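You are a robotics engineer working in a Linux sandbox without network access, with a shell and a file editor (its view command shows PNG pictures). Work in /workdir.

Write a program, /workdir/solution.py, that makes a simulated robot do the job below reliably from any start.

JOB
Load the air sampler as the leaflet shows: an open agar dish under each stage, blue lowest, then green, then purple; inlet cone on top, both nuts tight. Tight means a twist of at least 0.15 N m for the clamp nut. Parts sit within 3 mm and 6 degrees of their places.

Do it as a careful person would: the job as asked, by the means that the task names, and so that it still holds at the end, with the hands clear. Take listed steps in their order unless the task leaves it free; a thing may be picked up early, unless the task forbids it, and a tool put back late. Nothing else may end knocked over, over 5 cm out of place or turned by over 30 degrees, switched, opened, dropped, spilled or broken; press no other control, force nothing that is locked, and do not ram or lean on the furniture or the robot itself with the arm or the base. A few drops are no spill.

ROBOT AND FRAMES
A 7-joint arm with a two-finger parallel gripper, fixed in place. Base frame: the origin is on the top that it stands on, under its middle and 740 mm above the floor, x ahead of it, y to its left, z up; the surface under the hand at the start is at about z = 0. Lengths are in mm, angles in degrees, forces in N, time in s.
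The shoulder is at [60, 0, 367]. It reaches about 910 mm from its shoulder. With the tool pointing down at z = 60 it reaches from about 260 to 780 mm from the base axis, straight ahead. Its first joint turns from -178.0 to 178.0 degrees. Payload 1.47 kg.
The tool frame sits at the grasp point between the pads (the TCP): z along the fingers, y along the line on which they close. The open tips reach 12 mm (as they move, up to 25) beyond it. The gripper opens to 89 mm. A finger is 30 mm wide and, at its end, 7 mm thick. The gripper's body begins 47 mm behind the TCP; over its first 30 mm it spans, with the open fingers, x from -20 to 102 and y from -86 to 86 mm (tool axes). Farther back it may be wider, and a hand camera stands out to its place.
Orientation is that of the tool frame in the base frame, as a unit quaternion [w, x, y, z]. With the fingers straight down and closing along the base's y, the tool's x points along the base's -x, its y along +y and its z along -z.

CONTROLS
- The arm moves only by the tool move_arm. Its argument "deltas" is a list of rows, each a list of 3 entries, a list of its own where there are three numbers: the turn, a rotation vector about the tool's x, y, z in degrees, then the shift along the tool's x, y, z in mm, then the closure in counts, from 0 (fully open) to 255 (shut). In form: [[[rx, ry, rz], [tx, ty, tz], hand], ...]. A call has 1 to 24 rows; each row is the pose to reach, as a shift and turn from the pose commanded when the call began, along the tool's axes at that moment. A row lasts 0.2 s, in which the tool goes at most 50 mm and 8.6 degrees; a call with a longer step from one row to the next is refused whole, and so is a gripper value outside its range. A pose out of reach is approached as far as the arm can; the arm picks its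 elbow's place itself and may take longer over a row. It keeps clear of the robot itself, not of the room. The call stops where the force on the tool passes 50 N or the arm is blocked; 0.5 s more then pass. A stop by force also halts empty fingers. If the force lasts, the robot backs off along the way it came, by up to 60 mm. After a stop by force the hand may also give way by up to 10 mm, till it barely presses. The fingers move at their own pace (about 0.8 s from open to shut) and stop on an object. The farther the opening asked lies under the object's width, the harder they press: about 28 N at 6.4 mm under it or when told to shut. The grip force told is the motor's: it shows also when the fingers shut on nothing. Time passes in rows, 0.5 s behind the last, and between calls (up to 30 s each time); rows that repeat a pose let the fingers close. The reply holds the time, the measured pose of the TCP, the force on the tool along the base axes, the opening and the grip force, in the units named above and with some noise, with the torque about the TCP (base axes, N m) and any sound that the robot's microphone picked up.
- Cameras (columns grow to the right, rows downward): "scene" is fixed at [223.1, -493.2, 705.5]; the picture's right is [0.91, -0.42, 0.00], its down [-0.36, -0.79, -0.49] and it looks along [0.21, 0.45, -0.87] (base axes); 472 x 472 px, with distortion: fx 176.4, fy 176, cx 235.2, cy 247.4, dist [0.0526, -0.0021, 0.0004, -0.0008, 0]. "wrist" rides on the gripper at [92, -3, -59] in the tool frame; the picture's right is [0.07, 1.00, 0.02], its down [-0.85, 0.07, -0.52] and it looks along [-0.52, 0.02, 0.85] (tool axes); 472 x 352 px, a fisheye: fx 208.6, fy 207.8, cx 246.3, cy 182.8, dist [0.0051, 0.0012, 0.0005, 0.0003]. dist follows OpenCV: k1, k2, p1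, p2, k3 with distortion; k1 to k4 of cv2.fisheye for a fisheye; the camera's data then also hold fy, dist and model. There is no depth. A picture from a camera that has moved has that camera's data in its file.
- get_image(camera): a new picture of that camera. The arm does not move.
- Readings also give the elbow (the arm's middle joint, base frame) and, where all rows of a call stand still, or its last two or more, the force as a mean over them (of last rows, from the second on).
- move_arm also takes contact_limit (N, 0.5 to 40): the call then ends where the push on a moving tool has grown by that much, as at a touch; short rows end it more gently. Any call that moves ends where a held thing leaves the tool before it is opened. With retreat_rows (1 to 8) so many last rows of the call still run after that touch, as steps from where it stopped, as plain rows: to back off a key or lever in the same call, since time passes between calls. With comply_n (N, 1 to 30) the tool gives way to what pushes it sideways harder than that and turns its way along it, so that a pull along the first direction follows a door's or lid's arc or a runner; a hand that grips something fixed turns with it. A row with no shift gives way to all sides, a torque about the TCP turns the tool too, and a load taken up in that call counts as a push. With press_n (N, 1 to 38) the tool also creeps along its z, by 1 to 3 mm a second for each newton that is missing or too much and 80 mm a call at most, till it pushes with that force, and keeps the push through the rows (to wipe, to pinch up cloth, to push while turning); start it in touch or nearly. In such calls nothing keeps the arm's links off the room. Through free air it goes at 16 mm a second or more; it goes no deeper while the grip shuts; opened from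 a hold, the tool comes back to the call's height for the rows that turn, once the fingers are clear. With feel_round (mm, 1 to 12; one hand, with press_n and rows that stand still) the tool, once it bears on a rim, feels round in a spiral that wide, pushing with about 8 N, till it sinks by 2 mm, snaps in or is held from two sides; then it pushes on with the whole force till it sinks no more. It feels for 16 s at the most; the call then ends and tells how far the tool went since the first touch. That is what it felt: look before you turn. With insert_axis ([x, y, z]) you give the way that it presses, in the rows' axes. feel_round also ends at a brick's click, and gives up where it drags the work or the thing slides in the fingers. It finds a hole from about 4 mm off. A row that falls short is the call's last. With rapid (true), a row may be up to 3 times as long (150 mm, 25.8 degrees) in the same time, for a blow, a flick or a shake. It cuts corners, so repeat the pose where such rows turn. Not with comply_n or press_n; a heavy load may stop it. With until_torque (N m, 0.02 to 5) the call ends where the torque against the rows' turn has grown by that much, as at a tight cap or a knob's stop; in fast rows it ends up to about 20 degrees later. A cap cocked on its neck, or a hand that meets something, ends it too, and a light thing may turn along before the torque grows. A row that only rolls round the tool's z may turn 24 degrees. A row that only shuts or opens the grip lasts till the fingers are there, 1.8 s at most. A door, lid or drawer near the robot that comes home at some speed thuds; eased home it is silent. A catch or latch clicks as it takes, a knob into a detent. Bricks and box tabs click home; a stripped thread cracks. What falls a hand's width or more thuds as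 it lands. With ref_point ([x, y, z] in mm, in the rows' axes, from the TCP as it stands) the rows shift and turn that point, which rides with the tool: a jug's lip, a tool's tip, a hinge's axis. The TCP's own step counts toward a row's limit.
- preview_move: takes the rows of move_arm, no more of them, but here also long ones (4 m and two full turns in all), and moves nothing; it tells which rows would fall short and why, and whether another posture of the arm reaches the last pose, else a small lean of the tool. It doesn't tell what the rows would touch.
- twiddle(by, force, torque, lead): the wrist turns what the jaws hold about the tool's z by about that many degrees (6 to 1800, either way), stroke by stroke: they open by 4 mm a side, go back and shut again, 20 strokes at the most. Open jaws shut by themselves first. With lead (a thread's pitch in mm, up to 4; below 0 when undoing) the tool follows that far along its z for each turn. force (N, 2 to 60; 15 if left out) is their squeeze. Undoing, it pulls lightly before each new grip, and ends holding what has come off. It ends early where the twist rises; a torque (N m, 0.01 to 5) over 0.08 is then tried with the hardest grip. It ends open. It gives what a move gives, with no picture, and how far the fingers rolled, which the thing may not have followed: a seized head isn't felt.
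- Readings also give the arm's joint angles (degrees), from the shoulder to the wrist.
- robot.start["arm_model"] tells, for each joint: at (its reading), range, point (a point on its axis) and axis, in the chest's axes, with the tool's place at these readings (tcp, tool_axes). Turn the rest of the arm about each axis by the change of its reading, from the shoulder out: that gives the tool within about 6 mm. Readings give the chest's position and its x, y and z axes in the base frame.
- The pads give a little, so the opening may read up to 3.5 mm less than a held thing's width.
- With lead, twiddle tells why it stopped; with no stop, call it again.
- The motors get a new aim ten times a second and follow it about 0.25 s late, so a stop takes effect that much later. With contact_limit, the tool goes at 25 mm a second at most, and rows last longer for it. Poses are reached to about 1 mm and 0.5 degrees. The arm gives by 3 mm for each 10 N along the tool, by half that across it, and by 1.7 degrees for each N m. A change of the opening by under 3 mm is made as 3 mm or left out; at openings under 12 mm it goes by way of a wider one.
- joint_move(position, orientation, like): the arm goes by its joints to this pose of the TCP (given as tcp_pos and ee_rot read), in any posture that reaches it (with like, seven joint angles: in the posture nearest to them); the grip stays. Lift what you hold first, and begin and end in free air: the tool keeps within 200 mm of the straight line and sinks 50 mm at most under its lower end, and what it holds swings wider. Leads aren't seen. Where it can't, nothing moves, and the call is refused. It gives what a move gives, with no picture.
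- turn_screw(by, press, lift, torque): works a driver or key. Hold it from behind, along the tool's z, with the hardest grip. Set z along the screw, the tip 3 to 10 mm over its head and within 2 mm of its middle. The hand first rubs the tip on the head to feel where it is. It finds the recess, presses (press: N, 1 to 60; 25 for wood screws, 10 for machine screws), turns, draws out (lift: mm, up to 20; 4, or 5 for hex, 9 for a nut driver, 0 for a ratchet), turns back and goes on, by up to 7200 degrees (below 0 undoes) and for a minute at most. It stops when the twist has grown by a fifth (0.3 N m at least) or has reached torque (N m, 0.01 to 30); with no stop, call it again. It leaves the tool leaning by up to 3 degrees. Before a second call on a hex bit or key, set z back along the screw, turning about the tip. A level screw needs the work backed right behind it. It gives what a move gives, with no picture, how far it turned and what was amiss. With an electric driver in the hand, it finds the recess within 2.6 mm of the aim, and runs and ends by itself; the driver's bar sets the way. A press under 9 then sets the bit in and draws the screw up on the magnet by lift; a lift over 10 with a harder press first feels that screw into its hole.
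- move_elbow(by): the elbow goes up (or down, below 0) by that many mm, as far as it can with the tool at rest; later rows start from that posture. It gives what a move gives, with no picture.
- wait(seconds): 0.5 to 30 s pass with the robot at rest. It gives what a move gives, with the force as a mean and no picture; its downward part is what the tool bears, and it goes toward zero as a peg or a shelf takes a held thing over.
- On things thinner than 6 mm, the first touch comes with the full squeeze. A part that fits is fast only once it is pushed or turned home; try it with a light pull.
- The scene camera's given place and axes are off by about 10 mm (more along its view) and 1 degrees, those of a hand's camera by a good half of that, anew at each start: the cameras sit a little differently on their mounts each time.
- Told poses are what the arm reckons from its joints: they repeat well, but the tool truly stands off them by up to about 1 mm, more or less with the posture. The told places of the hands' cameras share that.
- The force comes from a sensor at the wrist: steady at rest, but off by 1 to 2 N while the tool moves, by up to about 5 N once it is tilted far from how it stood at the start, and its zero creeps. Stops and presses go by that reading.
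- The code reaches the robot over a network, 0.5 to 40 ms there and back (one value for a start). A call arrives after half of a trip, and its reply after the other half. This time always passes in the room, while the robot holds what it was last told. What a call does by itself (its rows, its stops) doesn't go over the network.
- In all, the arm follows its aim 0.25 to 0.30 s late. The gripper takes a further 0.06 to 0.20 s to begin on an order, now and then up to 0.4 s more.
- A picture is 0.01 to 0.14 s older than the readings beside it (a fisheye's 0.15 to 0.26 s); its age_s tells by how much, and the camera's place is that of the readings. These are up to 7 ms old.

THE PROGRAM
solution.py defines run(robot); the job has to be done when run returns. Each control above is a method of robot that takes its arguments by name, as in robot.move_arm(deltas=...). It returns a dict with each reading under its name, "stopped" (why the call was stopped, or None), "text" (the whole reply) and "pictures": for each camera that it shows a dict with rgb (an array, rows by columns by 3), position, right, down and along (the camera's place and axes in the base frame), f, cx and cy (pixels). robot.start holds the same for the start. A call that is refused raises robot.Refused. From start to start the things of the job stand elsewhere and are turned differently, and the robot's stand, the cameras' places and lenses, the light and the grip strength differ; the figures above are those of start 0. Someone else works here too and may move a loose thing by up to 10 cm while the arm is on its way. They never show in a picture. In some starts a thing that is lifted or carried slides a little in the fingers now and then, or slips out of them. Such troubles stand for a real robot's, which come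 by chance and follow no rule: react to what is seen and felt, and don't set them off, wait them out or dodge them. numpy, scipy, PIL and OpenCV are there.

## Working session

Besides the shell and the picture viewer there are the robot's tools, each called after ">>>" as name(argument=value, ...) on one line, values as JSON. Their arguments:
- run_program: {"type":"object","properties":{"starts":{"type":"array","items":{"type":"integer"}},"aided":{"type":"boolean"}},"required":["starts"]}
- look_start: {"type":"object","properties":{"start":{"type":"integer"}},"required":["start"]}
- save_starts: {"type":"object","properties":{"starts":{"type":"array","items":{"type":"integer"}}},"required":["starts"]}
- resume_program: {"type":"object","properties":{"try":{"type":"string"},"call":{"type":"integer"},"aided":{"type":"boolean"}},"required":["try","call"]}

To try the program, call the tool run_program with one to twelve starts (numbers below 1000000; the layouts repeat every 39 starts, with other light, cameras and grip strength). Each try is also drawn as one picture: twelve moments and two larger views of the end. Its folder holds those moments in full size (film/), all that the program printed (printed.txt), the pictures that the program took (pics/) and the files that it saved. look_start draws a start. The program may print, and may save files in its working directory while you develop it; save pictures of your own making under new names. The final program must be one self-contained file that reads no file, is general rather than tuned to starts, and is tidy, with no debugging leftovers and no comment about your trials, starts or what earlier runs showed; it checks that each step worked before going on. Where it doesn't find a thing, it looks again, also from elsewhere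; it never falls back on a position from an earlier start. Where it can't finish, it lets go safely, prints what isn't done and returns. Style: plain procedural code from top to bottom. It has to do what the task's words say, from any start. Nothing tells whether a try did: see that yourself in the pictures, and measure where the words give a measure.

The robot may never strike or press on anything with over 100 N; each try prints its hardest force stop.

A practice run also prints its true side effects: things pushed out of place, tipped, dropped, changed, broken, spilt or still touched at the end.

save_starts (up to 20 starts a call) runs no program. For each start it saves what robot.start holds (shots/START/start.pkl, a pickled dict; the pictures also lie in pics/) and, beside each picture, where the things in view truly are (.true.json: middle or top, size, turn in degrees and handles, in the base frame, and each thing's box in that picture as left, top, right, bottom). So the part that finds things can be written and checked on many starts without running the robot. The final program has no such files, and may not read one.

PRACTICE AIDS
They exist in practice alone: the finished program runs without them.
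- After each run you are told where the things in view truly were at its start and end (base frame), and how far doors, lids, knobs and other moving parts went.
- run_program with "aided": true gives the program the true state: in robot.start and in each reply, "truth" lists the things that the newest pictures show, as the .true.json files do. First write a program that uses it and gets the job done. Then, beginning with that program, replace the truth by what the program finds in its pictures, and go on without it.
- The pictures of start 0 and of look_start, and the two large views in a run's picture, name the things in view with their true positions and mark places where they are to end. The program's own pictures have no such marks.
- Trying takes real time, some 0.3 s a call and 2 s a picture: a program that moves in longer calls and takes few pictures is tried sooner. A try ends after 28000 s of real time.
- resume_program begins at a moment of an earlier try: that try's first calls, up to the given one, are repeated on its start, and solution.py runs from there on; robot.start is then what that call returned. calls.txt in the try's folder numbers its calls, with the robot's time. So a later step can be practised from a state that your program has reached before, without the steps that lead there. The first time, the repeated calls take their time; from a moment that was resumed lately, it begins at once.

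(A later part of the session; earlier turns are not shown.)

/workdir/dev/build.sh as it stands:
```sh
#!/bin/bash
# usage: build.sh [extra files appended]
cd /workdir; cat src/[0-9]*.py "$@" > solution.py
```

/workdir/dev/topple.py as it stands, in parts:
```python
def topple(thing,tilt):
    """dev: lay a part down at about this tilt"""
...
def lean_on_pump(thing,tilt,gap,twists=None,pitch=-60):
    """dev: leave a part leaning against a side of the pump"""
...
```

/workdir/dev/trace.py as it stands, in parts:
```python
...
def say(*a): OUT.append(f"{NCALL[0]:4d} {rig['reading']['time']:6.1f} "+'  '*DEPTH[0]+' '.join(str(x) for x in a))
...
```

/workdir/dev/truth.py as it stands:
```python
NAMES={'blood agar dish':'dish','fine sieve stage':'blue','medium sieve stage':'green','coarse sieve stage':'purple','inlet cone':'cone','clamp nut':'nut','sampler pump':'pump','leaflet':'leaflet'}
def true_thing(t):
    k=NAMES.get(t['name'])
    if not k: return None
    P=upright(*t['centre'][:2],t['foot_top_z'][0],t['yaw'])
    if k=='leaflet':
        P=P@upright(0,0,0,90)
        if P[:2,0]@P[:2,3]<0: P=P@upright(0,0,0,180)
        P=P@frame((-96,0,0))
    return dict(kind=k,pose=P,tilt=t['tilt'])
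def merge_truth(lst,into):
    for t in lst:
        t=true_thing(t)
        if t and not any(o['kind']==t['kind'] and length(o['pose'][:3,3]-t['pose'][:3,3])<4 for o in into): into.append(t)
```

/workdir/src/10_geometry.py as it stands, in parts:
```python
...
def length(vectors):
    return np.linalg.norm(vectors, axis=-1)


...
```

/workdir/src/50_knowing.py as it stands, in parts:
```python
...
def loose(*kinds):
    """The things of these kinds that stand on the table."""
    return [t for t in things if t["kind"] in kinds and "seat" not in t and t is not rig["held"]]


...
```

```bash
cd /workdir && cat src/50_knowing.py src/70_job.py
```

```text
# ---------------------------------------------------------------- knowing where things are

def loose(*kinds):
    """The things of these kinds that stand on the table."""
    return [t for t in things if t["kind"] in kinds and "seat" not in t and t is not rig["held"]]


def follow_pump():
    for thing in things:
        if "seat" in thing:
            thing["pose"] = loose("pump")[0]["pose"] @ thing["seat"]


def rise():
    """Go straight up, and then in over the middle of the table."""
    glide(moved(tool_now(), (0, 0, 380 - tool_now()[2, 3])), 45)
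    home = over_table(heading(tool_now()[:3, 3] - SHOULDER), 340, 380)
    glide(frame(home[:3, 3], tool_now()[:3, :3]), 45)
    hop(postures(home)[0])


def tour():
    """Take pictures all along the table, from other places each time."""
    set_jaws(WIDE_OPEN)
    shift = 13 * rig["tours"] % 40
    rig["tours"] += 1
    stops = [(b, 340, 0) for b in range(-120, 81, 40)] + [(b, 400, -25) for b in range(80, -61, -35)]
    return [look() for bearing, radius, pitch in stops
            if travel(postures(over_table(bearing + shift, radius + shift, 330 - shift, 0, pitch))[0])]


def take_stock(views):
    """Search the pictures for all things that are not known yet."""
    for kind, (count, least) in STOCK.items():
        for _ in range(count - sum(t["kind"] == kind for t in things)):
            finds = search(kind, views, *TABLE, things)
            things.extend({**find, "tries": 0, "astray": rig["tours"] > 1} for find in finds if find["score"] > least)


def survey():
    """Calibrate the camera and find the things; tell whether the pump is among them."""
    rise()
    for _ in range(3):
        views = tour()
        calibrate_on_fingers(views)
        things[:] = [t for kind in SHAPES for t in search(kind, views, *TABLE, [])]
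        fit(things, views, calibrate=True)
        things.clear()
        take_stock(views)
        fit(loose("pump", "cone", "nut"), views, calibrate=True)
        fit(loose("dish", *SHAPES), views)
        rig["work area"] = cv2.convexHull(np.float32([t["pose"][:2, 3] for t in [STAND] + things]))
        if loose("pump") and measure_pump():
            return True
    return False


def roomy(found):
    """Whether the first of some postures, if there is any, keeps the open hand and the arm well clear of everything."""
    return len(found) > 0 and arm_gaps(found[:1], hand_balls(WIDE_OPEN), obstacles())[0] > 20


def pump_views(yaws):
    """Pictures of the pump from those sides that the arm can reach."""
    set_jaws(WIDE_OPEN)
    height = 215 + 25 * any("seat" in t for t in things)
    stops = [postures(loose("pump")[0]["pose"] @ frame((0, 0, height), tool_down(yaw))) for yaw in yaws]
    stops = [found[0] for found in stops if roomy(found)]
    return [look() for joints in sorted(stops, key=lambda joints: joints[6]) if travel(joints)]


def measure_pump():
    """Look at the pump from all sides, which also sets the camera's mount and the table's height right."""
    pump, views = loose("pump")[0], pump_views(range(0, 360, 90))
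    if not views or not recognise(pump, views[-1]):
        return False
    for _ in range(2):
        fit([pump], views, calibrate=True)
    follow_pump()
    return True


def fit_on_table(thing, views):
    """Slide and turn a thing on the table onto its outline; give its mean likeness."""
    fit([thing], views, reaches=(7, 5, 4, 3, 2, 2, 1.5, 1.5), pivot=np.linalg.inv(thing["pose"]) @ on_table(thing["pose"]))
    return np.mean([likeness(thing, view) for view in views])


def recognise(thing, view):
    """Fit a thing where it was last known, or else find it nearby, lying the same way; tell whether it shows."""
    known = thing["pose"]
    if fit_on_table(thing, [view]) > 0.45:
        return True
    finds = [(1.25 if thing["kind"] == "cone" else 1.0, known)]
    others = [t for t in things if t is not thing and "seat" not in t]
    for found in search(thing["kind"], [view], known[:2, 3], 190, others, 5, level_of(known)):
        thing["pose"] = on_table(found["pose"]) @ np.linalg.inv(on_table(known)) @ known
        finds.append((found["score"] + fit_on_table(thing, [view]), thing["pose"]))
    thing["pose"] = max(finds, key=lambda find: find[0])[1]
    return thing["pose"] is not known


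def check_neighbours(thing, view):
    """Follow up the parts round a thing that a picture shows well, since anyone may have moved them."""
    for other in loose(*GRIPS, *SHAPES):
        if other is not thing and apart(other["pose"], view["told"]) < 1.1 * view["told"][2, 3]:
            if len(visible_edges(view, other)) >= 0.9 * len(outline(shape(other))):
                recognise(other, view)


def look_over(pose, height, rolls):
    """Pictures of a place from several sides, each from as near as the arm gets to a height above it."""
    place, views = (pose[:3, 3] - SHOULDER)[:2], []
    spots = np.mgrid[270:700:30, height:300:40].reshape(2, -1).T
    spots = sorted(spots, key=lambda spot: length(spot - (length(place), height)))
    for roll in rolls:
        stops = (postures(over_table(heading(place), *spot, roll))[:1] for spot in spots)
        stop = next(filter(roomy, stops), [])
        views += [look() for joints in stop if travel(joints)]
    return views


def lying(thing, spot, axes):
    """The pose in which a part, turned to these axes, has its middle over a spot and its lowest point level with it."""
    pose = frame(spot, axes) @ frame(-MIDDLE)
    return moved(pose, (0, 0, spot[2] - lowest(np.eye(4), part_balls(thing, pose))))


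def best_shifted(thing, views, poses, shifts, count):
    """The few of some poses whose outlines best follow the pictures, each after the shift that suits it best."""
    finds = []
    for thing["pose"] in poses:
        scores = sum(likenesses(thing, view, shifts) for view in views)
        finds.append((-scores.max(), len(finds), moved(thing["pose"], shifts[scores.argmax()])))
    return [pose for _, _, pose in sorted(finds)[:count]]


def tumbled_poses(thing, views, spot):
    """The likeliest poses of a part near a spot, whatever way it leans."""
    soft = [{**view, "edges": [cv2.GaussianBlur(part, (0, 0), 1.5) for part in view["edges"]]} for view in views]
    poses = [lying(thing, spot, turn("z", yaw) @ turn("x", tilt)) for tilt in range(15, 180, 15) for yaw in range(0, 360, 15)]
    poses = best_shifted(thing, soft, poses, np.mgrid[-21:22:3, -21:22:3, -4:13:4].reshape(3, -1).T, 10)
    if shape(thing) in EARED:
        poses = [pose @ upright(0, 0, 0, roll) for pose in poses for roll in range(0, 180, 10)]
    return best_shifted(thing, soft, poses, np.mgrid[-2:3:2, -2:3:2, -2:3:2].reshape(3, -1).T, 10)


def fit_leaning(thing, views, pose):
    """Fit a part from a pose with all its freedom; give its mean likeness and the pose reached."""
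    thing["pose"] = pose
    for _ in range(2):
        fit([thing], views, (6, 6, 6, 9, 9, 9 if shape(thing) in EARED else 0.01), (9, 7, 5, 4, 3, 2, 2, 1.5), frame(MIDDLE))
    return np.mean([likeness(thing, view) for view in views]), thing["pose"]


def see_how_it_lies(thing, views):
    """Try each way in which a part can rest, and then leaning on something; give the likeness of the best."""
    spot = np.r_[placed(thing["pose"], MIDDLE)[:2], rig["table"] + level_of(thing["pose"])]
    known, finds = heading(thing["pose"][:3, 0]), []
    for tilt in RESTS[shape(thing)][0]:
        for yaw in range(0, 360, 20 if tilt % 180 else 360):
            thing["pose"] = lying(thing, spot, turn("z", known + yaw) @ turn("x", tilt))
            finds.append((fit_on_table(thing, views), thing["pose"]))
    best, pose = max(finds, key=lambda find: find[0])
    if len(views) > 1:
        for guess in [pose] + (tumbled_poses(thing, views, spot) if best < 0.6 else []):
            score, pose = fit_leaning(thing, views, guess)
            finds.append((score - 0.12, pose))
    best, thing["pose"] = max(finds, key=lambda find: find[0])
    return best


def odd_spots(thing, views, centre, level):
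    """Places round a point, at a level, where the pictures show a part's hue, or else edges, but nothing is known to be."""
    grid, others, hued = table_grid(centre, 190, 3), obstacles(thing), thing["kind"] in HUES
    points = np.dstack([grid, np.full(grid.shape[:2], rig["table"] + level)])
    free = (gaps(points + (0, 0, 15), 0, others) > (4 if hued else 14)) & (gaps(points, 0, others) < (1 if level else np.inf))
    field = seen_from_above(views, view_weights(views, grid, level + 15, others), grid, level + 15,
                            lambda rgb: mark_field(rgb, thing["kind"], 3) if hued else np.hypot(*edge_field(rgb)))
    field, spots = cv2.GaussianBlur(np.float32(field * free), (0, 0), max(GRIPS[shape(thing)][0] / 6, 6)), []
    while len(spots) < 2 and field.max() > 0.04:
        spots.append(points[np.unravel_index(field.argmax(), field.shape)])
        field[length(points - spots[-1]) < 80] = 0
    return spots


def examine(thing, views):
    """Go close to where a part seems to be and see how it lies; tell whether it is there."""
    height = 80 + 25 * (shape(thing) in EARED) + level_of(thing["pose"])
    close = look_over(thing["pose"], height, (-110, 0, 110))
    return see_how_it_lies(thing, close if len(close) > 1 else close + views) > 0.33


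def find_again(thing):
    """Look for a part on the table and on the pump, lying flat or else toppled; forget it if it does not show."""
    set_jaws(WIDE_OPEN)
    last, thing["astray"], views = on_table(thing["pose"]), False, []
    for roll in (0, 70, -70):
        for view in look_over(last, 220, [roll]):
            views.append(view)
            check_neighbours(thing, view)
            for level in (0, PUMP_TOP):
                thing["pose"] = moved(last, (0, 0, level))
                if recognise(thing, view) and examine(thing, views):
                    return
    for level in (0, PUMP_TOP):
        for spot in odd_spots(thing, views, last[:2, 3], level):
            thing["pose"] = frame(spot)
            if examine(thing, views):
                return
    things[:] = [t for t in things if t is not thing]


# ---------------------------------------------------------------- the job

def next_part(kind):
    """The handiest loose part of a kind, or None; parts that are missing or have gone astray are looked for first."""
    if not loose(kind):
        take_stock(tour())
    for thing in loose(kind):
        if thing["astray"]:
            find_again(thing)
    return min(loose(kind), key=lambda t: 200 * t["tries"] + apart(t["pose"], loose("pump")[0]["pose"]), default=None)


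def load(kind, along, entry, rest):
    """Fetch a part of this kind and fit it to the sampler; tell whether that worked."""
    for _ in range(15):
        thing = next_part(kind)
        if not thing:
            continue
        way = pick(thing)
        if way:
            see_in_hand(look())
            if rig["held"] and way["direct"] and insert(along, entry, rest):
                return True
            blocked = bool(rig["held"])
            if blocked:
                park()
            if not way["direct"]:
                continue
            if measure_pump() and blocked and kind in SHAPES:
                centre_dish(upright(0, 0, rest - 4))
        thing["astray"] |= bool(way or thing["tries"])
        thing["tries"] += 1
    return False


def tighten_both():
    """Tighten the nuts in turn until neither gives any more; tell whether both are tight."""
    nuts = [t for t in things if t["kind"] == "nut" and "seat" in t]
    nuts.sort(key=lambda nut: apart(nut["pose"], tool_now()) - 50 * nut["seat"][2, 3])
    held_fast = []
    for nut in nuts * 4:
        held_fast.append(tighten(nut))
        if len(held_fast) >= 4 and all(held_fast[-2:]):
            return True
    return False


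def assemble():
    """Load and clamp the sampler, striking each step off the list once it is checked."""
    if not survey():
        return
    rig["to do"].pop(0)
    for step in STACK:
        if not load(*step):
            return
        rig["to do"].pop(0)
    if not tighten_both():
        return
    rig["to do"].pop(0)
    views = [look()] + pump_views((90, 270))
    tops = [(t, t["seat"]) for t in things if t["kind"] in ("cone", "nut")]
    if all(any(seated(thing, seat, view) for view in views) for thing, seat in tops):
        rig["to do"].pop(0)


def stand_clear():
    """Set down whatever is still in the hand, and lift the hand away."""
    if rig["held"]:
        park()
    glide(moved(tool_now(), (0, 0, 40)), contact_limit=10)


def run(robot):
    things.clear()
    rig.update(robot=robot, reading=robot.start, opening=WIDE_OPEN, held=None, table=-5.0, mount=np.eye(4), tours=0)
    rig["to do"] = ["find the pump"] + [f"fit a {kind}" + " stage" * (kind in SHAPES) for kind, *_ in STACK]
    rig["to do"] += ["tighten both nuts", "see the cone and the nuts in place"]
    for phase in (assemble, stand_clear):
        try:
            phase()
        except robot.Refused as refusal:
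            print("The robot refused a move:", refusal)
    if rig["to do"]:
        print("Not done:", "; ".join(rig["to do"]))
```

```bash
cd /workdir && cat src/60_handling.py; cat dev/trace.py dev/summ.py dev/fin.py
```

```text
# ---------------------------------------------------------------- taking and setting down

def pick(thing):
    """Take a part from the table and lift it; give the way it was taken, or None if it is not in the hand."""
    planned = thing["pose"]
    for way in grasps(thing)[:8]:
        set_jaws(way["opening"])
        if not travel(way["joints"]):
            continue
        view = look()
        check_neighbours(thing, view)
        if not recognise(thing, view):
            break
        change = thing["pose"] @ np.linalg.inv(planned)
        hover, tool, *out = (change @ pose for pose in (way["hover"], way["tool"], *way["exit"]))
        if apart(tool, way["tool"]) > 12 or abs(heading(change[:3, 0])) > 12:
            return None
        if sweep_gap([hover, tool], hand_balls(way["opening"]), obstacles(thing)) < 1:
            return None
        if in_reach([tool] + out):
            return way if grip(thing, view, hover, tool, out) else None
    thing["astray"] = True
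    return None


def grip(thing, first_view, hover, tool, out):
    """Go down round a part, with a last look on the way, close on it and bring it out; tell whether it is held."""
    width, seen = GRIPS[shape(thing)][0], thing["pose"]
    glide(tool @ frame((0, 0, -60)))
    glide(tool @ frame((0, 0, -GRIPS[shape(thing)][2] - 12)), 5, contact_limit=5)
    view = look()
    if recognise(thing, view) and apart(thing["pose"], seen) < 4:
        pivot = np.linalg.inv(seen) @ on_table(seen)
        fit([thing], [first_view, view], (3, 3, 0.6, 0.01, 0.01, 3), (3, 2, 2, 1.5, 1.5), pivot)
        change = thing["pose"] @ np.linalg.inv(seen)
        glide(change @ tool @ frame((0, 0, -6)), 4, contact_limit=5)
        glide(change @ tool, 2, contact_limit=4)
        if length(way_to(change @ tool)[1]) < 2.5:
            opening = rig["opening"]
            reached = set_jaws(width - (6 if thing["kind"] == "dish" else 8))
            if width - 4 < reached < width + 2 and rig["reading"]["grasp_force"] > 8:
                hold(thing)
                if all(glide(change @ pose, 15) for pose in out) and rig["held"]:
                    return True
            let_go(opening)
    glide(hover)
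    return False


def hold(thing):
    """Note that a part is in the hand, drawn to the middle by the fingers."""
    in_hand = np.linalg.inv(tool_now()) @ thing["pose"]
    rig.update({"held": thing, "in hand": moved(in_hand, (0, -in_hand[1, 3], 0))})


def let_go(opening):
    """Open the jaws, at first only so far that a part between them cannot jump aside."""
    rig["held"] = None
    if rig["reading"]["grasp_force"] > 5:
        set_jaws(rig["reading"]["opening"] + 3)
    set_jaws(opening)


def see_in_hand(view):
    """Find how the held part sits between the fingers, also after it has slid or swung; tell whether it shows."""
    thing = rig["held"]
    if not thing:
        return False
    eared = shape(thing) in EARED
    pads = view["tool"] @ frame((0, 0, finger_tip(view["opening"]) - GRIPS[shape(thing)][2] / 2))
    pivot = np.linalg.inv(thing["pose"]) @ pads
    best, change, shows = -1, np.zeros(6), False
    for k, jolt in enumerate([change, *np.random.default_rng(0).normal(0, (2.5, 0, 2.5, 0, 4, 3 * eared), (30, 6))]):
        guess = (change + jolt) * (1, 0, 1, 0, 1, 1) if k % 2 else jolt * (1.5, 0, 1.5, 0, 0, 1)
        thing["pose"] = pads @ nudge(guess) @ np.linalg.inv(pivot)
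        fit([thing], [view], (3, 0.1, 3, 0.1, 0.1, 0.1 + 5 * eared), (8, 6, 4), pivot)
        fit([thing], [view], (5, 0.15, 5, 0.3, 8, 0.1 + 5 * eared), (3, 2, 2, 1.5), pivot)
        found = change_of(np.linalg.inv(pads) @ thing["pose"] @ pivot)
        score = likeness(thing, view) - 0.015 * length(found)
        if score > best + 0.01:
            best, change, shows = score, found, likeness(thing, view) > 0.4
    if not eared:
        # A round part's distance from the camera is hard to see; it seldom slides sideways, and not upward.
        sight = placed(np.linalg.inv(pads), camera(view)[:3, 3])
        sideways, upward = change[[0, 2]] / sight[[0, 2]]
        change[:3] -= sight * (sideways if abs(change[0]) < 1.6 else max(0, min(sideways, upward)))
    thing["pose"] = pads @ nudge(change * shows) @ np.linalg.inv(pivot)
    rig["in hand"] = np.linalg.inv(view["tool"]) @ thing["pose"]
    return shows


def carry(targets, lift):
    """Bring the held part to a height over the handiest of some poses; give that pose, or None."""
    balls, solid, ways = hand_balls(GRIPS[shape(rig["held"])][0] + 10), obstacles(), []
    for target in targets:
        tool = target @ np.linalg.inv(rig["in hand"])
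        room = sweep_gap([moved(tool, (0, 0, lift)), moved(tool, (0, 0, 6))], balls, solid)
        way = best_descent(moved(tool, (0, 0, lift)), tool, balls, solid) if room > 1 else None
        if way:
            ways.append((way["cost"] + 600 / (min(room, 16) + 1), way, target))
    for _, way, target in sorted(ways, key=lambda found: found[0])[:5]:
        if rig["held"] and travel(way["joints"]) and rig["held"] and in_reach([way["tool"]]):
            return target
    return None


def lower(target, height, step, force, gain=1.0):
    """Bring the held part to a height over a pose, or into touch before that; give the height that it reached.

    The gain is the share of its sideways miss that is made good on the way.
    """
    tool = moved(target, (0, 0, height)) @ np.linalg.inv(rig["in hand"])
    straight = moved(tool_now(), (0, 0, (tool - tool_now())[2, 3]))
    glide(straight @ nudge(gain * change_of(np.linalg.inv(straight) @ tool)), step, contact_limit=force)
    return (tool_now() @ rig["in hand"] - target)[2, 3]


def free_places():
    """Places on the table amid the things but clear of them, where a part can be taken from straight above."""
    points = np.array([over_table(b, r, rig["table"])[:3, 3] for b in range(-100, 101, 3) for r in range(290, 560, 20)])
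    inside = np.array([cv2.pointPolygonTest(rig["work area"], point[:2].tolist(), True) for point in points])
    room = np.minimum(gaps(points + (0, 0, 8), 0, obstacles()), 115)
    merit = room + np.minimum(inside - 30, 0) - length(points - tool_now()[:3, 3]) / 25
    places = []
    for _ in range(6):
        places.append(points[merit.argmax()])
        merit[length(points - places[-1]) < 60] = -np.inf
    return places


def park():
    """Stand the held part on a free place of the table, or failing that on whatever is under it, and draw the hand back."""
    thing = rig["held"]
    for place in free_places():
        standing = stance(thing, rig["in hand"])
        poses = [upright(*place, yaw) @ standing for yaw in range(0, 360, 20)]
        target = carry([pose for pose in poses if lean(pose) < 170 or can_be_righted(thing, pose)], 70)
        if target is not None:
            view = look()
            see_in_hand(view)
            check_neighbours(thing, view)
            if rig["held"] and lower(target, 8, 5, 4) < 10 and rig["held"] and lower(target, -5, 1.5, 3) < 6:
                break
            lower(target, 70, 25, 20)
        if not rig["held"]:
            return
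    else:
        glide(moved(tool_now(), (0, 0, rig["table"] - 5 - thing["pose"][2, 3])), 3, contact_limit=3)
    let_go(GRIPS[shape(thing)][0] + 16)
    glide(tool_now() @ frame((0, 0, -75)))
    thing.update(astray=lean(thing["pose"]) > 4 or thing["pose"][2, 3] > rig["table"] + 4, pose=on_table(thing["pose"]))


def side_force():
    """What pushes the tool sideways, beyond what the sensor read in free air."""
    return np.subtract(rig["reading"]["wrist_force"], rig["idle force"]) * (1, 1, 0)


def line_up(target, height):
    """Bring the held part to a height over a pose, as nearly onto its line as it will go without bearing on a rod."""
    if (tool_now() @ rig["in hand"] - target)[2, 3] > height + 9:
        lower(target, height + 5, 5, 5)
    for above in (0.6, 0.3, 0):
        lower(target, height + above, 1.5, 8, 0.8)
        if apart(tool_now() @ rig["in hand"], target) < 0.5 or length(side_force()) > 1.2:
            break
    for _ in range(3):
        push = length(side_force())
        if push > 1.2:
            glide(moved(tool_now(), side_force() / push * min(0.9 + 0.4 * push, 2.5)), 1.5)


def feel_down(target, top, bottom, enough, touches):
    """Lower the held part through a narrow stretch by light touches, each time where it is likeliest to pass.

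    The heights count from the target; tell whether the part got lower than enough.
    """
    twist = 3 * (shape(rig["held"]) in EARED)
    aims = np.mgrid[-4:4.1:0.25, -4:4.1:0.25, 0:1, -twist:twist + 0.1:0.5].reshape(4, -1).T
    doubt = np.column_stack([aims[:, :3] @ target[:3, :3].T @ tool_now()[:3, :2] * (0.6, 1), aims[:, 3]])
    chance, height = 1 / (1 + length(doubt) ** 2) ** 1.5, top
    for touch in range(touches):
        aim = aims[chance.argmax()]
        line_up(target @ upright(*aim), height + 2)
        height = lower(target, bottom, 0.6, min(2 + 0.25 * touch, 3), 0)
        if height < enough or not rig["held"]:
            return bool(rig["held"])
        blocked = change_of(np.linalg.inv(target) @ rig["held"]["pose"])[[0, 1, 2, 5]] * (1, 1, 0, bool(twist))
        entered = height < top - 2.5
        chance *= 1 - 0.8 * np.exp(-(length(aims - blocked) / (0.7 if entered else 1.2)) ** 4)
        chance *= 1 - 0.5 * np.exp(-length(aims - aim) ** 4)
        if entered:
            chance *= 0.1 + np.exp(-(length(aims - blocked) / 2) ** 4)
    return False


def feel_home(target, top, touches):
    """Lower the held part from over a pose into it; a stage has to pass both the rods' shoulders and the dish's rim."""
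    thing = rig["held"]
    if shape(thing) != "stage":
        return feel_down(target, top, -3, min(top / 2, 3), touches)
    if not feel_down(target, top, top - 19, top - 17.5, touches):
        return False
    on_rods = upright(*thing["pose"][:2, 3], target[2, 3], heading(thing["pose"][:3, 0]))
    return feel_down(on_rods, 10, -3, 4, 7)


def insert(along, entry, rest):
    """Set the held part into its seat on the sampler and leave it; tell whether it sits there."""
    thing, pump = rig["held"], loose("pump")[0]
    yaws = range(0, 360, 180 if shape(thing) in EARED else 5)
    target = carry([pump["pose"] @ upright(along, 0, rest, yaw) for yaw in yaws], OVER_RODS - rest)
    if target is None:
        return False
    seat = np.linalg.inv(pump["pose"]) @ target
    for touches in (5, 8, 12):
        view = look()
        rig["idle force"] = rig["reading"]["wrist_force"]
        if not see_in_hand(view) or not pump_in_place(view):
            break
        if feel_home(target, entry - rest, touches) and seated(thing, seat, look()):
            return release(thing, seat)
        if not rig["held"]:
            break
        reached = (thing["pose"] - pump["pose"])[2, 3]
        glide(moved(tool_now(), (0, 0, OVER_RODS - reached)), 4)
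        if reached < entry - 20:
            break
    return not rig["held"] and release(thing, seat)


def pump_in_place(view):
    """Whether the pump still stands where it was measured."""
    pump = loose("pump")[0]
    known = pump["pose"]
    fit([pump], [view])
    there = likeness(pump, view) > 0.3 and apart(pump["pose"], known) < 4
    pump["pose"] = known
    return there


def seated(thing, seat, view):
    """Whether a picture shows a part level in its seat; if so, it counts as a part of the sampler from then on."""
    known, target, held = thing["pose"], loose("pump")[0]["pose"] @ seat, thing is rig["held"]
    thing["pose"] = known if held else target
    fit([thing], [view], (2, 2, 0.5, 2, 2, 3), (7, 5, 4, 3, 2, 2, 1.5, 1.5))
    miss = length((thing["pose"] - target)[:3, 3])
    there = likeness(thing, view) > 0.38 and miss < 3 + 2 * held and lean(thing["pose"]) < 5
    thing.update(pose=target if there else known, seat=seat)
    if not there:
        del thing["seat"]
    return there


def release(thing, seat):
    """Take the hand off a part, a nut being run down to just above the cone first; tell whether it shows in its seat."""
    if thing["kind"] == "nut" and rig["held"]:
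        roll = np.clip(160 - joints_now()[6], 0, 120)
        glide(tool_now() @ upright(0, 0, roll / 360, roll))
        let_go(GRIPS["nut"][0] + 9)
        seat = moved(seat, (0, 0, -roll / 360 - screw(THREAD - 0.5 - roll / 360)[0]))
    let_go(GRIPS[shape(thing)][0] + 12)
    withdraw()
    if seated(thing, seat, look()):
        return True
    if thing["kind"] == "dish":
        centre_dish(seat)
    return any(seated(thing, seat, view) for view in pump_views((90, 270)))


def screw(turns, torque=TIGHT):
    """Turn the nut between the fingers up to a twist, or by so many turns; give the turns made and the twist reached."""
    made = 0
    while made < turns - 0.05:
        reply = call("twiddle", by=min(1800, 360 * (turns - made)), lead=1, torque=torque)
        rig["opening"] = reply["opening"]
        made += reply["fingers rolled"] / 360
        if reply["stopped"] or reply["fingers rolled"] < 6:
            told = re.search(r"at about ([0-9.]+) N m", str(reply["stopped"]))
            return made, float(told[1]) if told else torque * ("rose to the torque" in str(reply["stopped"]))
    return made, 0


def reach_round(kind, seat, yaw):
    """Put the open fingers round a part in its seat, at about this angle to the rods; tell whether they got there."""
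    pump = loose("pump")[0]["pose"]
    part = {"kind": kind, "pose": pump @ seat}
    balls = hand_balls(set_jaws(GRIPS[kind][0] + 11))
    for askew in (0, 15, -15, 30, -30, 45, -45) if kind == "nut" else (0,):
        tools = [grasp_pose(part, heading(pump[:3, 0]) + yaw + askew + side, 0) for side in (0, 180)]
        lift = rig["table"] + 232 - tools[0][2, 3]
        ways = [best_descent(moved(tool, (0, 0, lift)), tool, balls, obstacles()) for tool in tools]
        for way in sorted(filter(None, ways), key=lambda way: way["cost"]):
            if travel(way["joints"]) and in_reach([way["tool"]]) and pump_in_place(look()):
                return glide(way["tool"], 4, contact_limit=5)
    return False


def centre_dish(seat):
    """Push a dish to the middle of its seat by shutting the jaws on it from two sides."""
    for yaw in (40, -40):
        if reach_round("dish", seat, yaw):
            set_jaws(GRIPS["dish"][0] - 4)
            let_go(GRIPS["dish"][0] + 11)
        withdraw()


def tighten(nut):
    """Screw a nut on its rod tight; tell whether it was so already, holding the twist at once."""
    turns, twist = screw(THREAD + 3) if reach_round("nut", nut["seat"], 0) else (0, 0)
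    if twist:
        screw(0.4, LAST_PULL)
    nut["seat"][2, 3] = max(nut["seat"][2, 3] - turns, STACK[-1][3] - THREAD)
    withdraw()
    if not twist:
        measure_pump()
    return twist >= 0.17 and turns < 0.4


def withdraw():
    """Lift the open hand straight off the sampler."""
    follow_pump()
    glide(moved(tool_now(), (0, 0, 12)), 5, contact_limit=8)
    glide(moved(tool_now(), (0, 0, rig["table"] + 235 - tool_now()[2, 3])))


# ======== development trace (never part of the final file)
import pickle, time, traceback
np.set_printoptions(suppress=True, precision=1, linewidth=200)
LOG=[]; DEPTH=[0]; NCALL=[0]; TRUE={}
def _v(T): return np.r_[T[:3,3],Rotation.from_matrix(T[:3,:3]).as_rotvec(degrees=True)]
def _p(T): return f"{T[:3,3]} y{heading(T[:3,0]):.1f} l{lean(T):.1f}"
OUT=[]
def say(*a): OUT.append(f"{NCALL[0]:4d} {rig['reading']['time']:6.1f} "+'  '*DEPTH[0]+' '.join(str(x) for x in a))
def _s(x):
    if isinstance(x,dict):
        if 'kind' in x: return x['kind']+'@'+_p(x['pose'])
        if 'rgb' in x: return f"view{x.get('n')}"
        if 'cost' in x: return f"way cost{x['cost']:.0f} lean{lean(x['tool']):.0f} direct={x.get('direct')}"
    if isinstance(x,np.ndarray): return _p(x) if x.shape==(4,4) else str(x)
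    if isinstance(x,tuple): return str([_s(y) for y in x])
    if isinstance(x,list): return f'[{len(x)}]'
    if isinstance(x,float): return f'{x:.2f}'
    return str(x)
def traced(name,before=False,extra=None,args=True,only=None):
    if name not in globals(): return
    f=globals()[name]
    def g(*a,**k):
        s=name+'('+(', '.join(map(_s,a[:args if type(args)==int else 9])) if args else '')+')'
        if before: say(s)
        DEPTH[0]+=1
        try: r=f(*a,**k)
        finally: DEPTH[0]-=1
        if only is None or only(r): say(name if before else s,'->',_s(r),extra(*a) if extra else '')
        return r
    globals()[name]=g
class Spy:
    def __init__(s,r): s.r=r; s.start=r.start; s.Refused=r.Refused
    def __getattr__(s,n):
        def f(**k):
            NCALL[0]+=1
            try: r=getattr(s.r,n)(**k)
            except s.r.Refused as e: say('!REFUSED',n,str(e)[:90]); raise
            odd=[l for l in r['text'].split('\n') if l and l.split(':')[0] not in('stops so far','time','tcp_pos','ee_rot','wrist_force','mean force','moment','opening','grasp_force','joint angles','elbow','chest position','chest axes',"joints allow a turn about the tool's z of")]
            if n=='get_image':
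                LOG.append(dict(pic=r['pictures']['wrist'],tool=tool_now(),opening=rig['reading']['opening'],truth=r.get('truth'),q=joints_now(),call=NCALL[0],tag=' '.join(x.name for x in traceback.extract_stack() if x.name in NAMED),
                    state=pickle.loads(pickle.dumps((things,{k:v for k,v in rig.items() if k not in('robot','reading')})))))
                for t in r.get('truth') or []:
                    if t['tilt']>6 and t['name']!='leaflet' and not rig['held']: say('!TRUE TILT',t['name'],t['centre'],t['tilt'])
            elif odd and n!='preview_move' and not (len(odd)==1 and 'by as much as was asked' in odd[0]): say('!',n,' | '.join(odd)[:260],r.get('tcp_pos'),'op',r.get('opening'),'g',r.get('grasp_force'))
            return r
        return f
NAMED='survey measure_pump find_again pick grip park insert load tighten tour release seated centre_dish'.split()
_look=look
def look():
    v=_look(); v['n']=len(LOG)-1; return v
def _true(thing):
    c=[t for t in map(true_thing,LOG[-1]['truth'] or []) if t and t['kind']==thing['kind']]
    if not c: return ''
    t=min(c,key=lambda t:length((t['pose']-thing['pose'])[:3,3]))
    return f"ERR{(thing['pose']-t['pose'])[:3,3]} yaw{wrap(2*(heading(thing['pose'][:3,0])-heading(t['pose'][:3,0])))/2*(thing['kind'] not in('dish','nut')):.1f} tilt{t['tilt']}"
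def _F(): return f"F{rig['reading']['wrist_force']} M{rig['reading']['moment']} g{rig['reading']['grasp_force']}"+(' STOP' if rig['reading']['stopped'] else '')
for n in('centre_dish','load','pick','park','insert','find_again','tighten','survey','final_check'): traced(n,True)
traced('grip',args=1,extra=lambda *a:f"op{rig['reading']['opening']} "+_F())
traced('measure_pump',extra=lambda:f"{_s(loose('pump')[0])} {_true(loose('pump')[0])} mount{np.round(_v(rig['mount']),2).tolist()} table{rig['table']:.1f}")
traced('take_stock',extra=lambda v:' '.join(f"{t['kind']}{t['pose'][:2,3].round().astype(int)}{t['score']:.2f}" for t in things))
traced('recognise',extra=lambda t,v:f"{_p(t['pose'])} like{likeness(t,v):.2f} {_true(t)}")
traced('see_in_hand',extra=lambda v,*a:f"{rig['in hand'][:3,3]} swing{np.degrees(rig['in hand'][:2,2])} like{likeness(rig['held'],v):.2f} {_true(rig['held'])}" if rig['held'] else 'EMPTY')
traced('screw'); traced('reach_round',args=1)
traced('see_how_it_lies',extra=lambda t,v:f"{_p(t['pose'])} {_true(t)}")
traced('grasps',extra=lambda t:'')
traced('feel_down',args=False,extra=lambda T,*a:f"{a} off{np.round(tool_now()[:3,:2].T@(tool_now()@rig['in hand']-T)[:3,3],2).tolist()} {np.round((tool_now()@rig['in hand']-T)[:2,3],2).tolist()}")
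_lk=likeness; LAST=[0]
def likeness(t,v):
    r=_lk(t,v); LAST[0]=(r,t['pose']); return r
traced('seated',extra=lambda t,s,v,*a:f"off{_v(np.linalg.inv(loose('pump')[0]['pose']@s)@LAST[0][1])} like{LAST[0][0]:.2f} {_true(t)}")
def _pf(v):
    p=loose('pump')[0]; k=p['pose']; fit([p],[v]); s=f"off{np.round(_v(np.linalg.inv(k)@p['pose'])[[0,1,5]],2).tolist()} like{likeness(p,v):.2f} {_true(p)}"; p['pose']=k; return s
traced('pump_in_place',extra=_pf)
traced('carry',args=False)
traced('travel',only=lambda r:not r)
traced('in_reach',only=lambda r:not r)
traced('lower',args=False,extra=lambda T,h,*a:f"of {h} miss{(tool_now()@rig['in hand']-T)[:2,3]} "+_F())
_run=run
def run(robot):
    t0=time.process_time()
    try: _run(Spy(robot))
    finally:
        say('END cpu',round(time.process_time()-t0),'pictures',len(LOG)); pickle.dump(LOG,open('log.pkl','wb')); open('trace.txt','w').write('\n'.join(OUT)+'\n')
import sys,glob,re
for d in sorted(glob.glob(f'/workdir/runs/{sys.argv[1]}_*'),key=lambda d:int(d.split('start')[1])):
    out=[];n=0;odd=[]
    for l in open(d+'/trace.txt'):
        if m:=re.search(r' load\((\w+)',l): out.append(' '+m[1][:2]+':')
        if 'lower() ->' in l and 'STOP' in l: n+=1
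        if 'feel_down()' in l: out.append(f"{n}{'' if 'True' in l else 'X'},"); n=0
        if 'pick -> None' in l: out.append('p!')
        if re.search(r'grip\(.*False',l): out.append('g!')
        if ' park(' in l: out.append('P'); 
        if 'park ->' in l: n=0
        if 'centre_dish(' in l: out.append('C')
        if 'find_again(' in l: out.append('F')
        if 'take_stock' in l: out.append('T')
        if 'insert -> False' in l: out.append('i!')
        if re.search(r'see_in_hand.*-> False',l): out.append('h!')
        if re.search(r'seated.*-> False',l): out.append('s!')
        if re.search(r'pump_in_place.*-> False',l): out.append('m!')
        if re.search(r'recognise.*-> False',l): out.append('r!')
        if m:=re.search(r"screw\((9|0.40, 0.30)\) -> \['(.*)', '(.*)'\]",l): out.append((' ' if m[1]=='9' else '+')+f'{m[2]}/{m[3]}'.replace('0.','.'))
        if re.search(r'reach_round.*-> False',l): out.append('R!')
        if ('!' in l and 'twiddle fingers' not in l) or 'travel(' in l or 'in_reach(' in l or 'sound' in l: odd.append(' '.join(l.split())[:170])
        if 'END' in l: out.append(' t'+l.split()[1])
    print(d.split('/')[-1],''.join(out))
    for o in odd[:int(sys.argv[2]) if len(sys.argv)>2 else 4]: print('     ',o)
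from lib import *
# final true state of each try: worst offset from the pump's axis, heights and tilts
for d in runs(sys.argv[1]+'_*'):
    L=logof(d); T={}
    for l in L[-3:]:
        for t in l['truth']: T[t['name'],t['name']=='clamp nut' and round(t['centre'][0]/20),t['name']=='clamp nut' and round(t['centre'][1]/20)]=t
    p=T['sampler pump',False,False]
    print(d.split('start')[1],[(NAMES[t['name']][:2],round(t['foot_top_z'][0]-p['foot_top_z'][0]),t['tilt']) for t in T.values() if t['name'] in NAMES and (t['tilt']>1 and t['name']!='leaflet')],end=' | ')
```

```bash
cd /workdir && cat > dev/e13.py <<'EOF'

_survey=survey
def survey():
    ok=_survey()
    D=sorted(loose('dish'),key=lambda t:length(t['pose'][:2,3]))
    TW=(0,180,20,200,-20,160,45,225,-45,135)
    k=int(abs(loose('pump')[0]['pose'][0,3])//7)%2
    jobs=[((D[0],lambda t:lean_on_pump(t,70,10)),(loose('cone')[0],lambda t:topple(t,115))),
          ((D[0],lambda t:topple(t,122)),(loose('blue')[0],lambda t:lean_on_pump(t,50,14,TW)))][k]
    for t,f in jobs:
        r=f(t); print('INJECT',k,t['kind'],r,NCALL[0]); say('INJECT',k,t['kind'],r)
    return ok
EOF
dev/build.sh dev/truth.py dev/trace.py dev/topple.py dev/e13.py && python3 -c "import solution" && ls runs | tail -8
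```

```text
044_start127
044_start147
044_start150
045_start105
045_start120
045_start121
046_start118
046_start126
```

>>> run_program(starts=[125,126,127,147,150,41], aided=true)

```text
start 125: the program ran to its end; ended at 1325 s after 667 calls; force stops 0; side effects: none; picture: runs/047_start125/film.png
truly, at the start (base frame, mm): blood agar dish middle [419.0, 285.0, 3.0], turned -94.0 degrees; fine sieve stage middle [552.0, -284.0, 8.0], turned -167.0 degrees; blood agar dish middle [278.0, 324.0, 3.0], turned 40.0 degrees; medium sieve stage middle [576.0, 84.0, 8.0], turned -58.0 degrees; blood agar dish middle [103.0, 398.0, 3.0], turned 130.0 degrees; coarse sieve stage middle [455.0, -85.0, 8.0], turned -7.0 degrees; inlet cone middle [653.0, -187.0, 21.0], turned 175.0 degrees; clamp nut middle [323.0, 289.0, 5.0], turned -25.0 degrees; clamp nut middle [271.0, 406.0, 5.0], turned 39.0 degrees; leaflet middle [610.0, 376.0, 129.0], turned -34.0 degrees; sampler pump middle [419.0, 149.0, 75.0], turned -37.0 degrees
truly, at the end (base frame, mm): fine sieve stage middle [419.0, 148.0, 70.0], turned 143.0 degrees; medium sieve stage middle [419.0, 148.0, 94.0], turned -37.0 degrees; coarse sieve stage middle [419.0, 148.0, 118.0], turned -37.0 degrees; inlet cone middle [419.0, 148.0, 155.0], turned -37.0 degrees; clamp nut middle [378.0, 178.0, 149.0], turned -96.0 degrees; clamp nut middle [458.0, 118.0, 149.0], turned -106.0 degrees; sampler pump middle [418.0, 148.0, 75.0], turned -37.0 degrees; leaflet middle [610.0, 376.0, 129.0], turned -34.0 degrees
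INJECT 1 dish True 88
INJECT 1 blue True 113

start 126: the program ran to its end; ended at 1397 s after 708 calls; force stops 0; side effects: none; picture: runs/047_start126/film.png
truly, at the start (base frame, mm): blood agar dish middle [423.0, 132.0, -2.0], turned 168.0 degrees; fine sieve stage middle [270.0, -334.0, 3.0], turned -136.0 degrees; blood agar dish middle [601.0, -24.0, -2.0], turned 53.0 degrees; medium sieve stage middle [410.0, -35.0, 3.0], turned 14.0 degrees; blood agar dish middle [668.0, -125.0, -2.0], turned -75.0 degrees; coarse sieve stage middle [-127.0, -270.0, 3.0], turned 83.0 degrees; inlet cone middle [138.0, -344.0, 16.0], turned 27.0 degrees; clamp nut middle [389.0, -284.0, 0.0], turned 50.0 degrees; clamp nut middle [582.0, 79.0, 0.0], turned 14.0 degrees; sampler pump middle [287.0, -192.0, 69.0], turned -145.0 degrees
truly, at the end (base frame, mm): fine sieve stage middle [287.0, -192.0, 65.0], turned -145.0 degrees; medium sieve stage middle [287.0, -192.0, 89.0], turned 36.0 degrees; coarse sieve stage middle [287.0, -191.0, 113.0], turned -145.0 degrees; inlet cone middle [287.0, -192.0, 150.0], turned 35.0 degrees; clamp nut middle [328.0, -163.0, 144.0], turned 72.0 degrees; clamp nut middle [246.0, -221.0, 144.0], turned -48.0 degrees; sampler pump middle [287.0, -192.0, 69.0], turned -145.0 degrees; leaflet middle [541.0, -376.0, 124.0], turned -141.0 degrees
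INJECT 1 dish True 85
INJECT 1 blue True 111

start 127: the program ran to its end; ended at 1269 s after 613 calls; force stops 0; side effects: none; picture: runs/047_start127/film.png
truly, at the start (base frame, mm): blood agar dish middle [554.0, -421.0, -3.0], turned -59.0 degrees; fine sieve stage middle [-40.0, -235.0, 2.0], turned 147.0 degrees; blood agar dish middle [681.0, -289.0, -3.0], turned 72.0 degrees; medium sieve stage middle [241.0, -80.0, 2.0], turned 19.0 degrees; blood agar dish middle [284.0, -438.0, -3.0], turned -54.0 degrees; coarse sieve stage middle [120.0, -315.0, 2.0], turned -128.0 degrees; inlet cone middle [61.0, -538.0, 15.0], turned 85.0 degrees; clamp nut middle [479.0, -246.0, -1.0], turned -3.0 degrees; clamp nut middle [331.0, -403.0, -1.0], turned -162.0 degrees; sampler pump middle [328.0, -312.0, 68.0], turned -179.0 degrees; leaflet middle [404.0, -622.0, 123.0], turned -179.0 degrees
truly, at the end (base frame, mm): fine sieve stage middle [328.0, -312.0, 64.0], turned -179.0 degrees; medium sieve stage middle [327.0, -312.0, 88.0], turned 1.0 degrees; coarse sieve stage middle [328.0, -312.0, 112.0], turned 1.0 degrees; inlet cone middle [327.0, -312.0, 149.0], turned -180.0 degrees; clamp nut middle [278.0, -312.0, 142.0], turned -79.0 degrees; clamp nut middle [378.0, -311.0, 143.0], turned -137.0 degrees; sampler pump middle [328.0, -311.0, 68.0], turned -179.0 degrees; leaflet middle [404.0, -622.0, 123.0], turned -179.0 degrees
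INJECT 0 dish True 73
INJECT 0 cone True 108

start 147: the program ran to its end; ended at 974 s after 380 calls; force stops 0; side effects: none; picture: runs/047_start147/film.png
truly, at the start (base frame, mm): blood agar dish middle [392.0, 460.0, 0.0], turned -150.0 degrees; fine sieve stage middle [185.0, -118.0, 5.0], turned -132.0 degrees; blood agar dish middle [395.0, 578.0, 0.0], turned -99.0 degrees; medium sieve stage middle [329.0, 25.0, 5.0], turned 70.0 degrees; blood agar dish middle [303.0, 488.0, 0.0], turned 82.0 degrees; coarse sieve stage middle [107.0, 207.0, 5.0], turned -139.0 degrees; inlet cone middle [339.0, -183.0, 18.0], turned -60.0 degrees; clamp nut middle [318.0, 583.0, 2.0], turned 103.0 degrees; clamp nut middle [216.0, 382.0, 2.0], turned 99.0 degrees; sampler pump middle [344.0, 301.0, 72.0], turned -97.0 degrees; leaflet middle [627.0, 251.0, 126.0], turned -90.0 degrees
truly, at the end (base frame, mm): blood agar dish middle [343.0, 302.0, 58.0], turned -151.0 degrees; fine sieve stage middle [431.0, 290.0, 28.0], turned 123.0 degrees; blood agar dish middle [395.0, 578.0, 0.0], turned -99.0 degrees; medium sieve stage middle [279.0, 52.0, 5.0], turned 69.0 degrees; blood agar dish middle [407.0, 77.0, 0.0], turned -160.0 degrees; coarse sieve stage middle [107.0, 207.0, 5.0], turned -139.0 degrees; inlet cone middle [339.0, -183.0, 18.0], turned -60.0 degrees; clamp nut middle [318.0, 583.0, 2.0], turned 103.0 degrees; clamp nut middle [216.0, 382.0, 2.0], turned 99.0 degrees; sampler pump middle [344.0, 301.0, 72.0], turned -97.0 degrees; leaflet middle [627.0, 251.0, 126.0], turned -90.0 degrees
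INJECT 1 dish True 80
INJECT 1 blue True 107
Not done: fit a blue stage; fit a dish; fit a green stage; fit a dish; fit a purple stage; fit a cone; fit a nut; fit a nut; tighten both nuts; see the cone and the nuts in place

start 150: the program ran to its end; ended at 1224 s after 844 calls; force stops 0; side effects: none; picture: runs/047_start150/film.png
truly, at the start (base frame, mm): blood agar dish middle [308.0, 20.0, -2.0], turned -23.0 degrees; fine sieve stage middle [-123.0, -234.0, 4.0], turned 94.0 degrees; blood agar dish middle [394.0, -245.0, -2.0], turned -140.0 degrees; medium sieve stage middle [218.0, -362.0, 4.0], turned 163.0 degrees; blood agar dish middle [486.0, -22.0, -2.0], turned 42.0 degrees; coarse sieve stage middle [166.0, -226.0, 4.0], turned -157.0 degrees; inlet cone middle [82.0, -502.0, 17.0], turned 78.0 degrees; clamp nut middle [425.0, 11.0, 0.0], turned -103.0 degrees; clamp nut middle [601.0, 211.0, 0.0], turned 99.0 degrees; sampler pump middle [327.0, -150.0, 70.0], turned -148.0 degrees; leaflet middle [522.0, -369.0, 124.0], turned -132.0 degrees
truly, at the end (base frame, mm): fine sieve stage middle [328.0, -150.0, 66.0], turned -147.0 degrees; medium sieve stage middle [327.0, -150.0, 90.0], turned -148.0 degrees; coarse sieve stage middle [328.0, -150.0, 114.0], turned 32.0 degrees; inlet cone middle [64.0, -435.0, 13.0], turned 47.0 degrees; clamp nut middle [425.0, 11.0, 0.0], turned -103.0 degrees; clamp nut middle [601.0, 211.0, 0.0], turned 99.0 degrees
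INJECT 0 dish True 76
INJECT 0 cone True 111
Not done: fit a cone; fit a nut; fit a nut; tighten both nuts; see the cone and the nuts in place

start 41: the program ran to its end; ended at 1110 s after 448 calls; force stops 0; side effects: none; picture: runs/047_start41/film.png
truly, at the start (base frame, mm): blood agar dish middle [485.0, -288.0, 5.0], turned -7.0 degrees; fine sieve stage middle [170.0, -218.0, 10.0], turned -159.0 degrees; blood agar dish middle [620.0, -189.0, 5.0], turned -151.0 degrees; medium sieve stage middle [-99.0, -200.0, 10.0], turned 165.0 degrees; blood agar dish middle [708.0, -223.0, 5.0], turned 172.0 degrees; coarse sieve stage middle [185.0, -400.0, 10.0], turned -30.0 degrees; inlet cone middle [-7.0, -334.0, 23.0], turned 169.0 degrees; clamp nut middle [594.0, -239.0, 7.0], turned -149.0 degrees; clamp nut middle [451.0, 3.0, 7.0], turned -78.0 degrees
truly, at the end (base frame, mm): blood agar dish middle [319.0, -303.0, 63.0], turned -7.0 degrees; fine sieve stage middle [406.0, -335.0, 28.0], turned 79.0 degrees; blood agar dish middle [620.0, -189.0, 5.0], turned -151.0 degrees; medium sieve stage middle [-99.0, -200.0, 10.0], turned 165.0 degrees; blood agar dish middle [708.0, -223.0, 5.0], turned 172.0 degrees; coarse sieve stage middle [185.0, -400.0, 10.0], turned -30.0 degrees; inlet cone middle [-7.0, -334.0, 23.0], turned 169.0 degrees; clamp nut middle [594.0, -239.0, 7.0], turned -149.0 degrees; clamp nut middle [451.0, 3.0, 7.0], turned -78.0 degrees; sampler pump middle [320.0, -302.0, 76.0], turned -126.0 degrees; leaflet middle [405.0, -527.0, 131.0], turned -167.0 degrees
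INJECT 1 dish True 78
INJECT 1 blue True 102
Not done: fit a blue stage; fit a dish; fit a green stage; fit a dish; fit a purple stage; fit a cone; fit a nut; fit a nut; tighten both nuts; see the cone and the nuts in place
```

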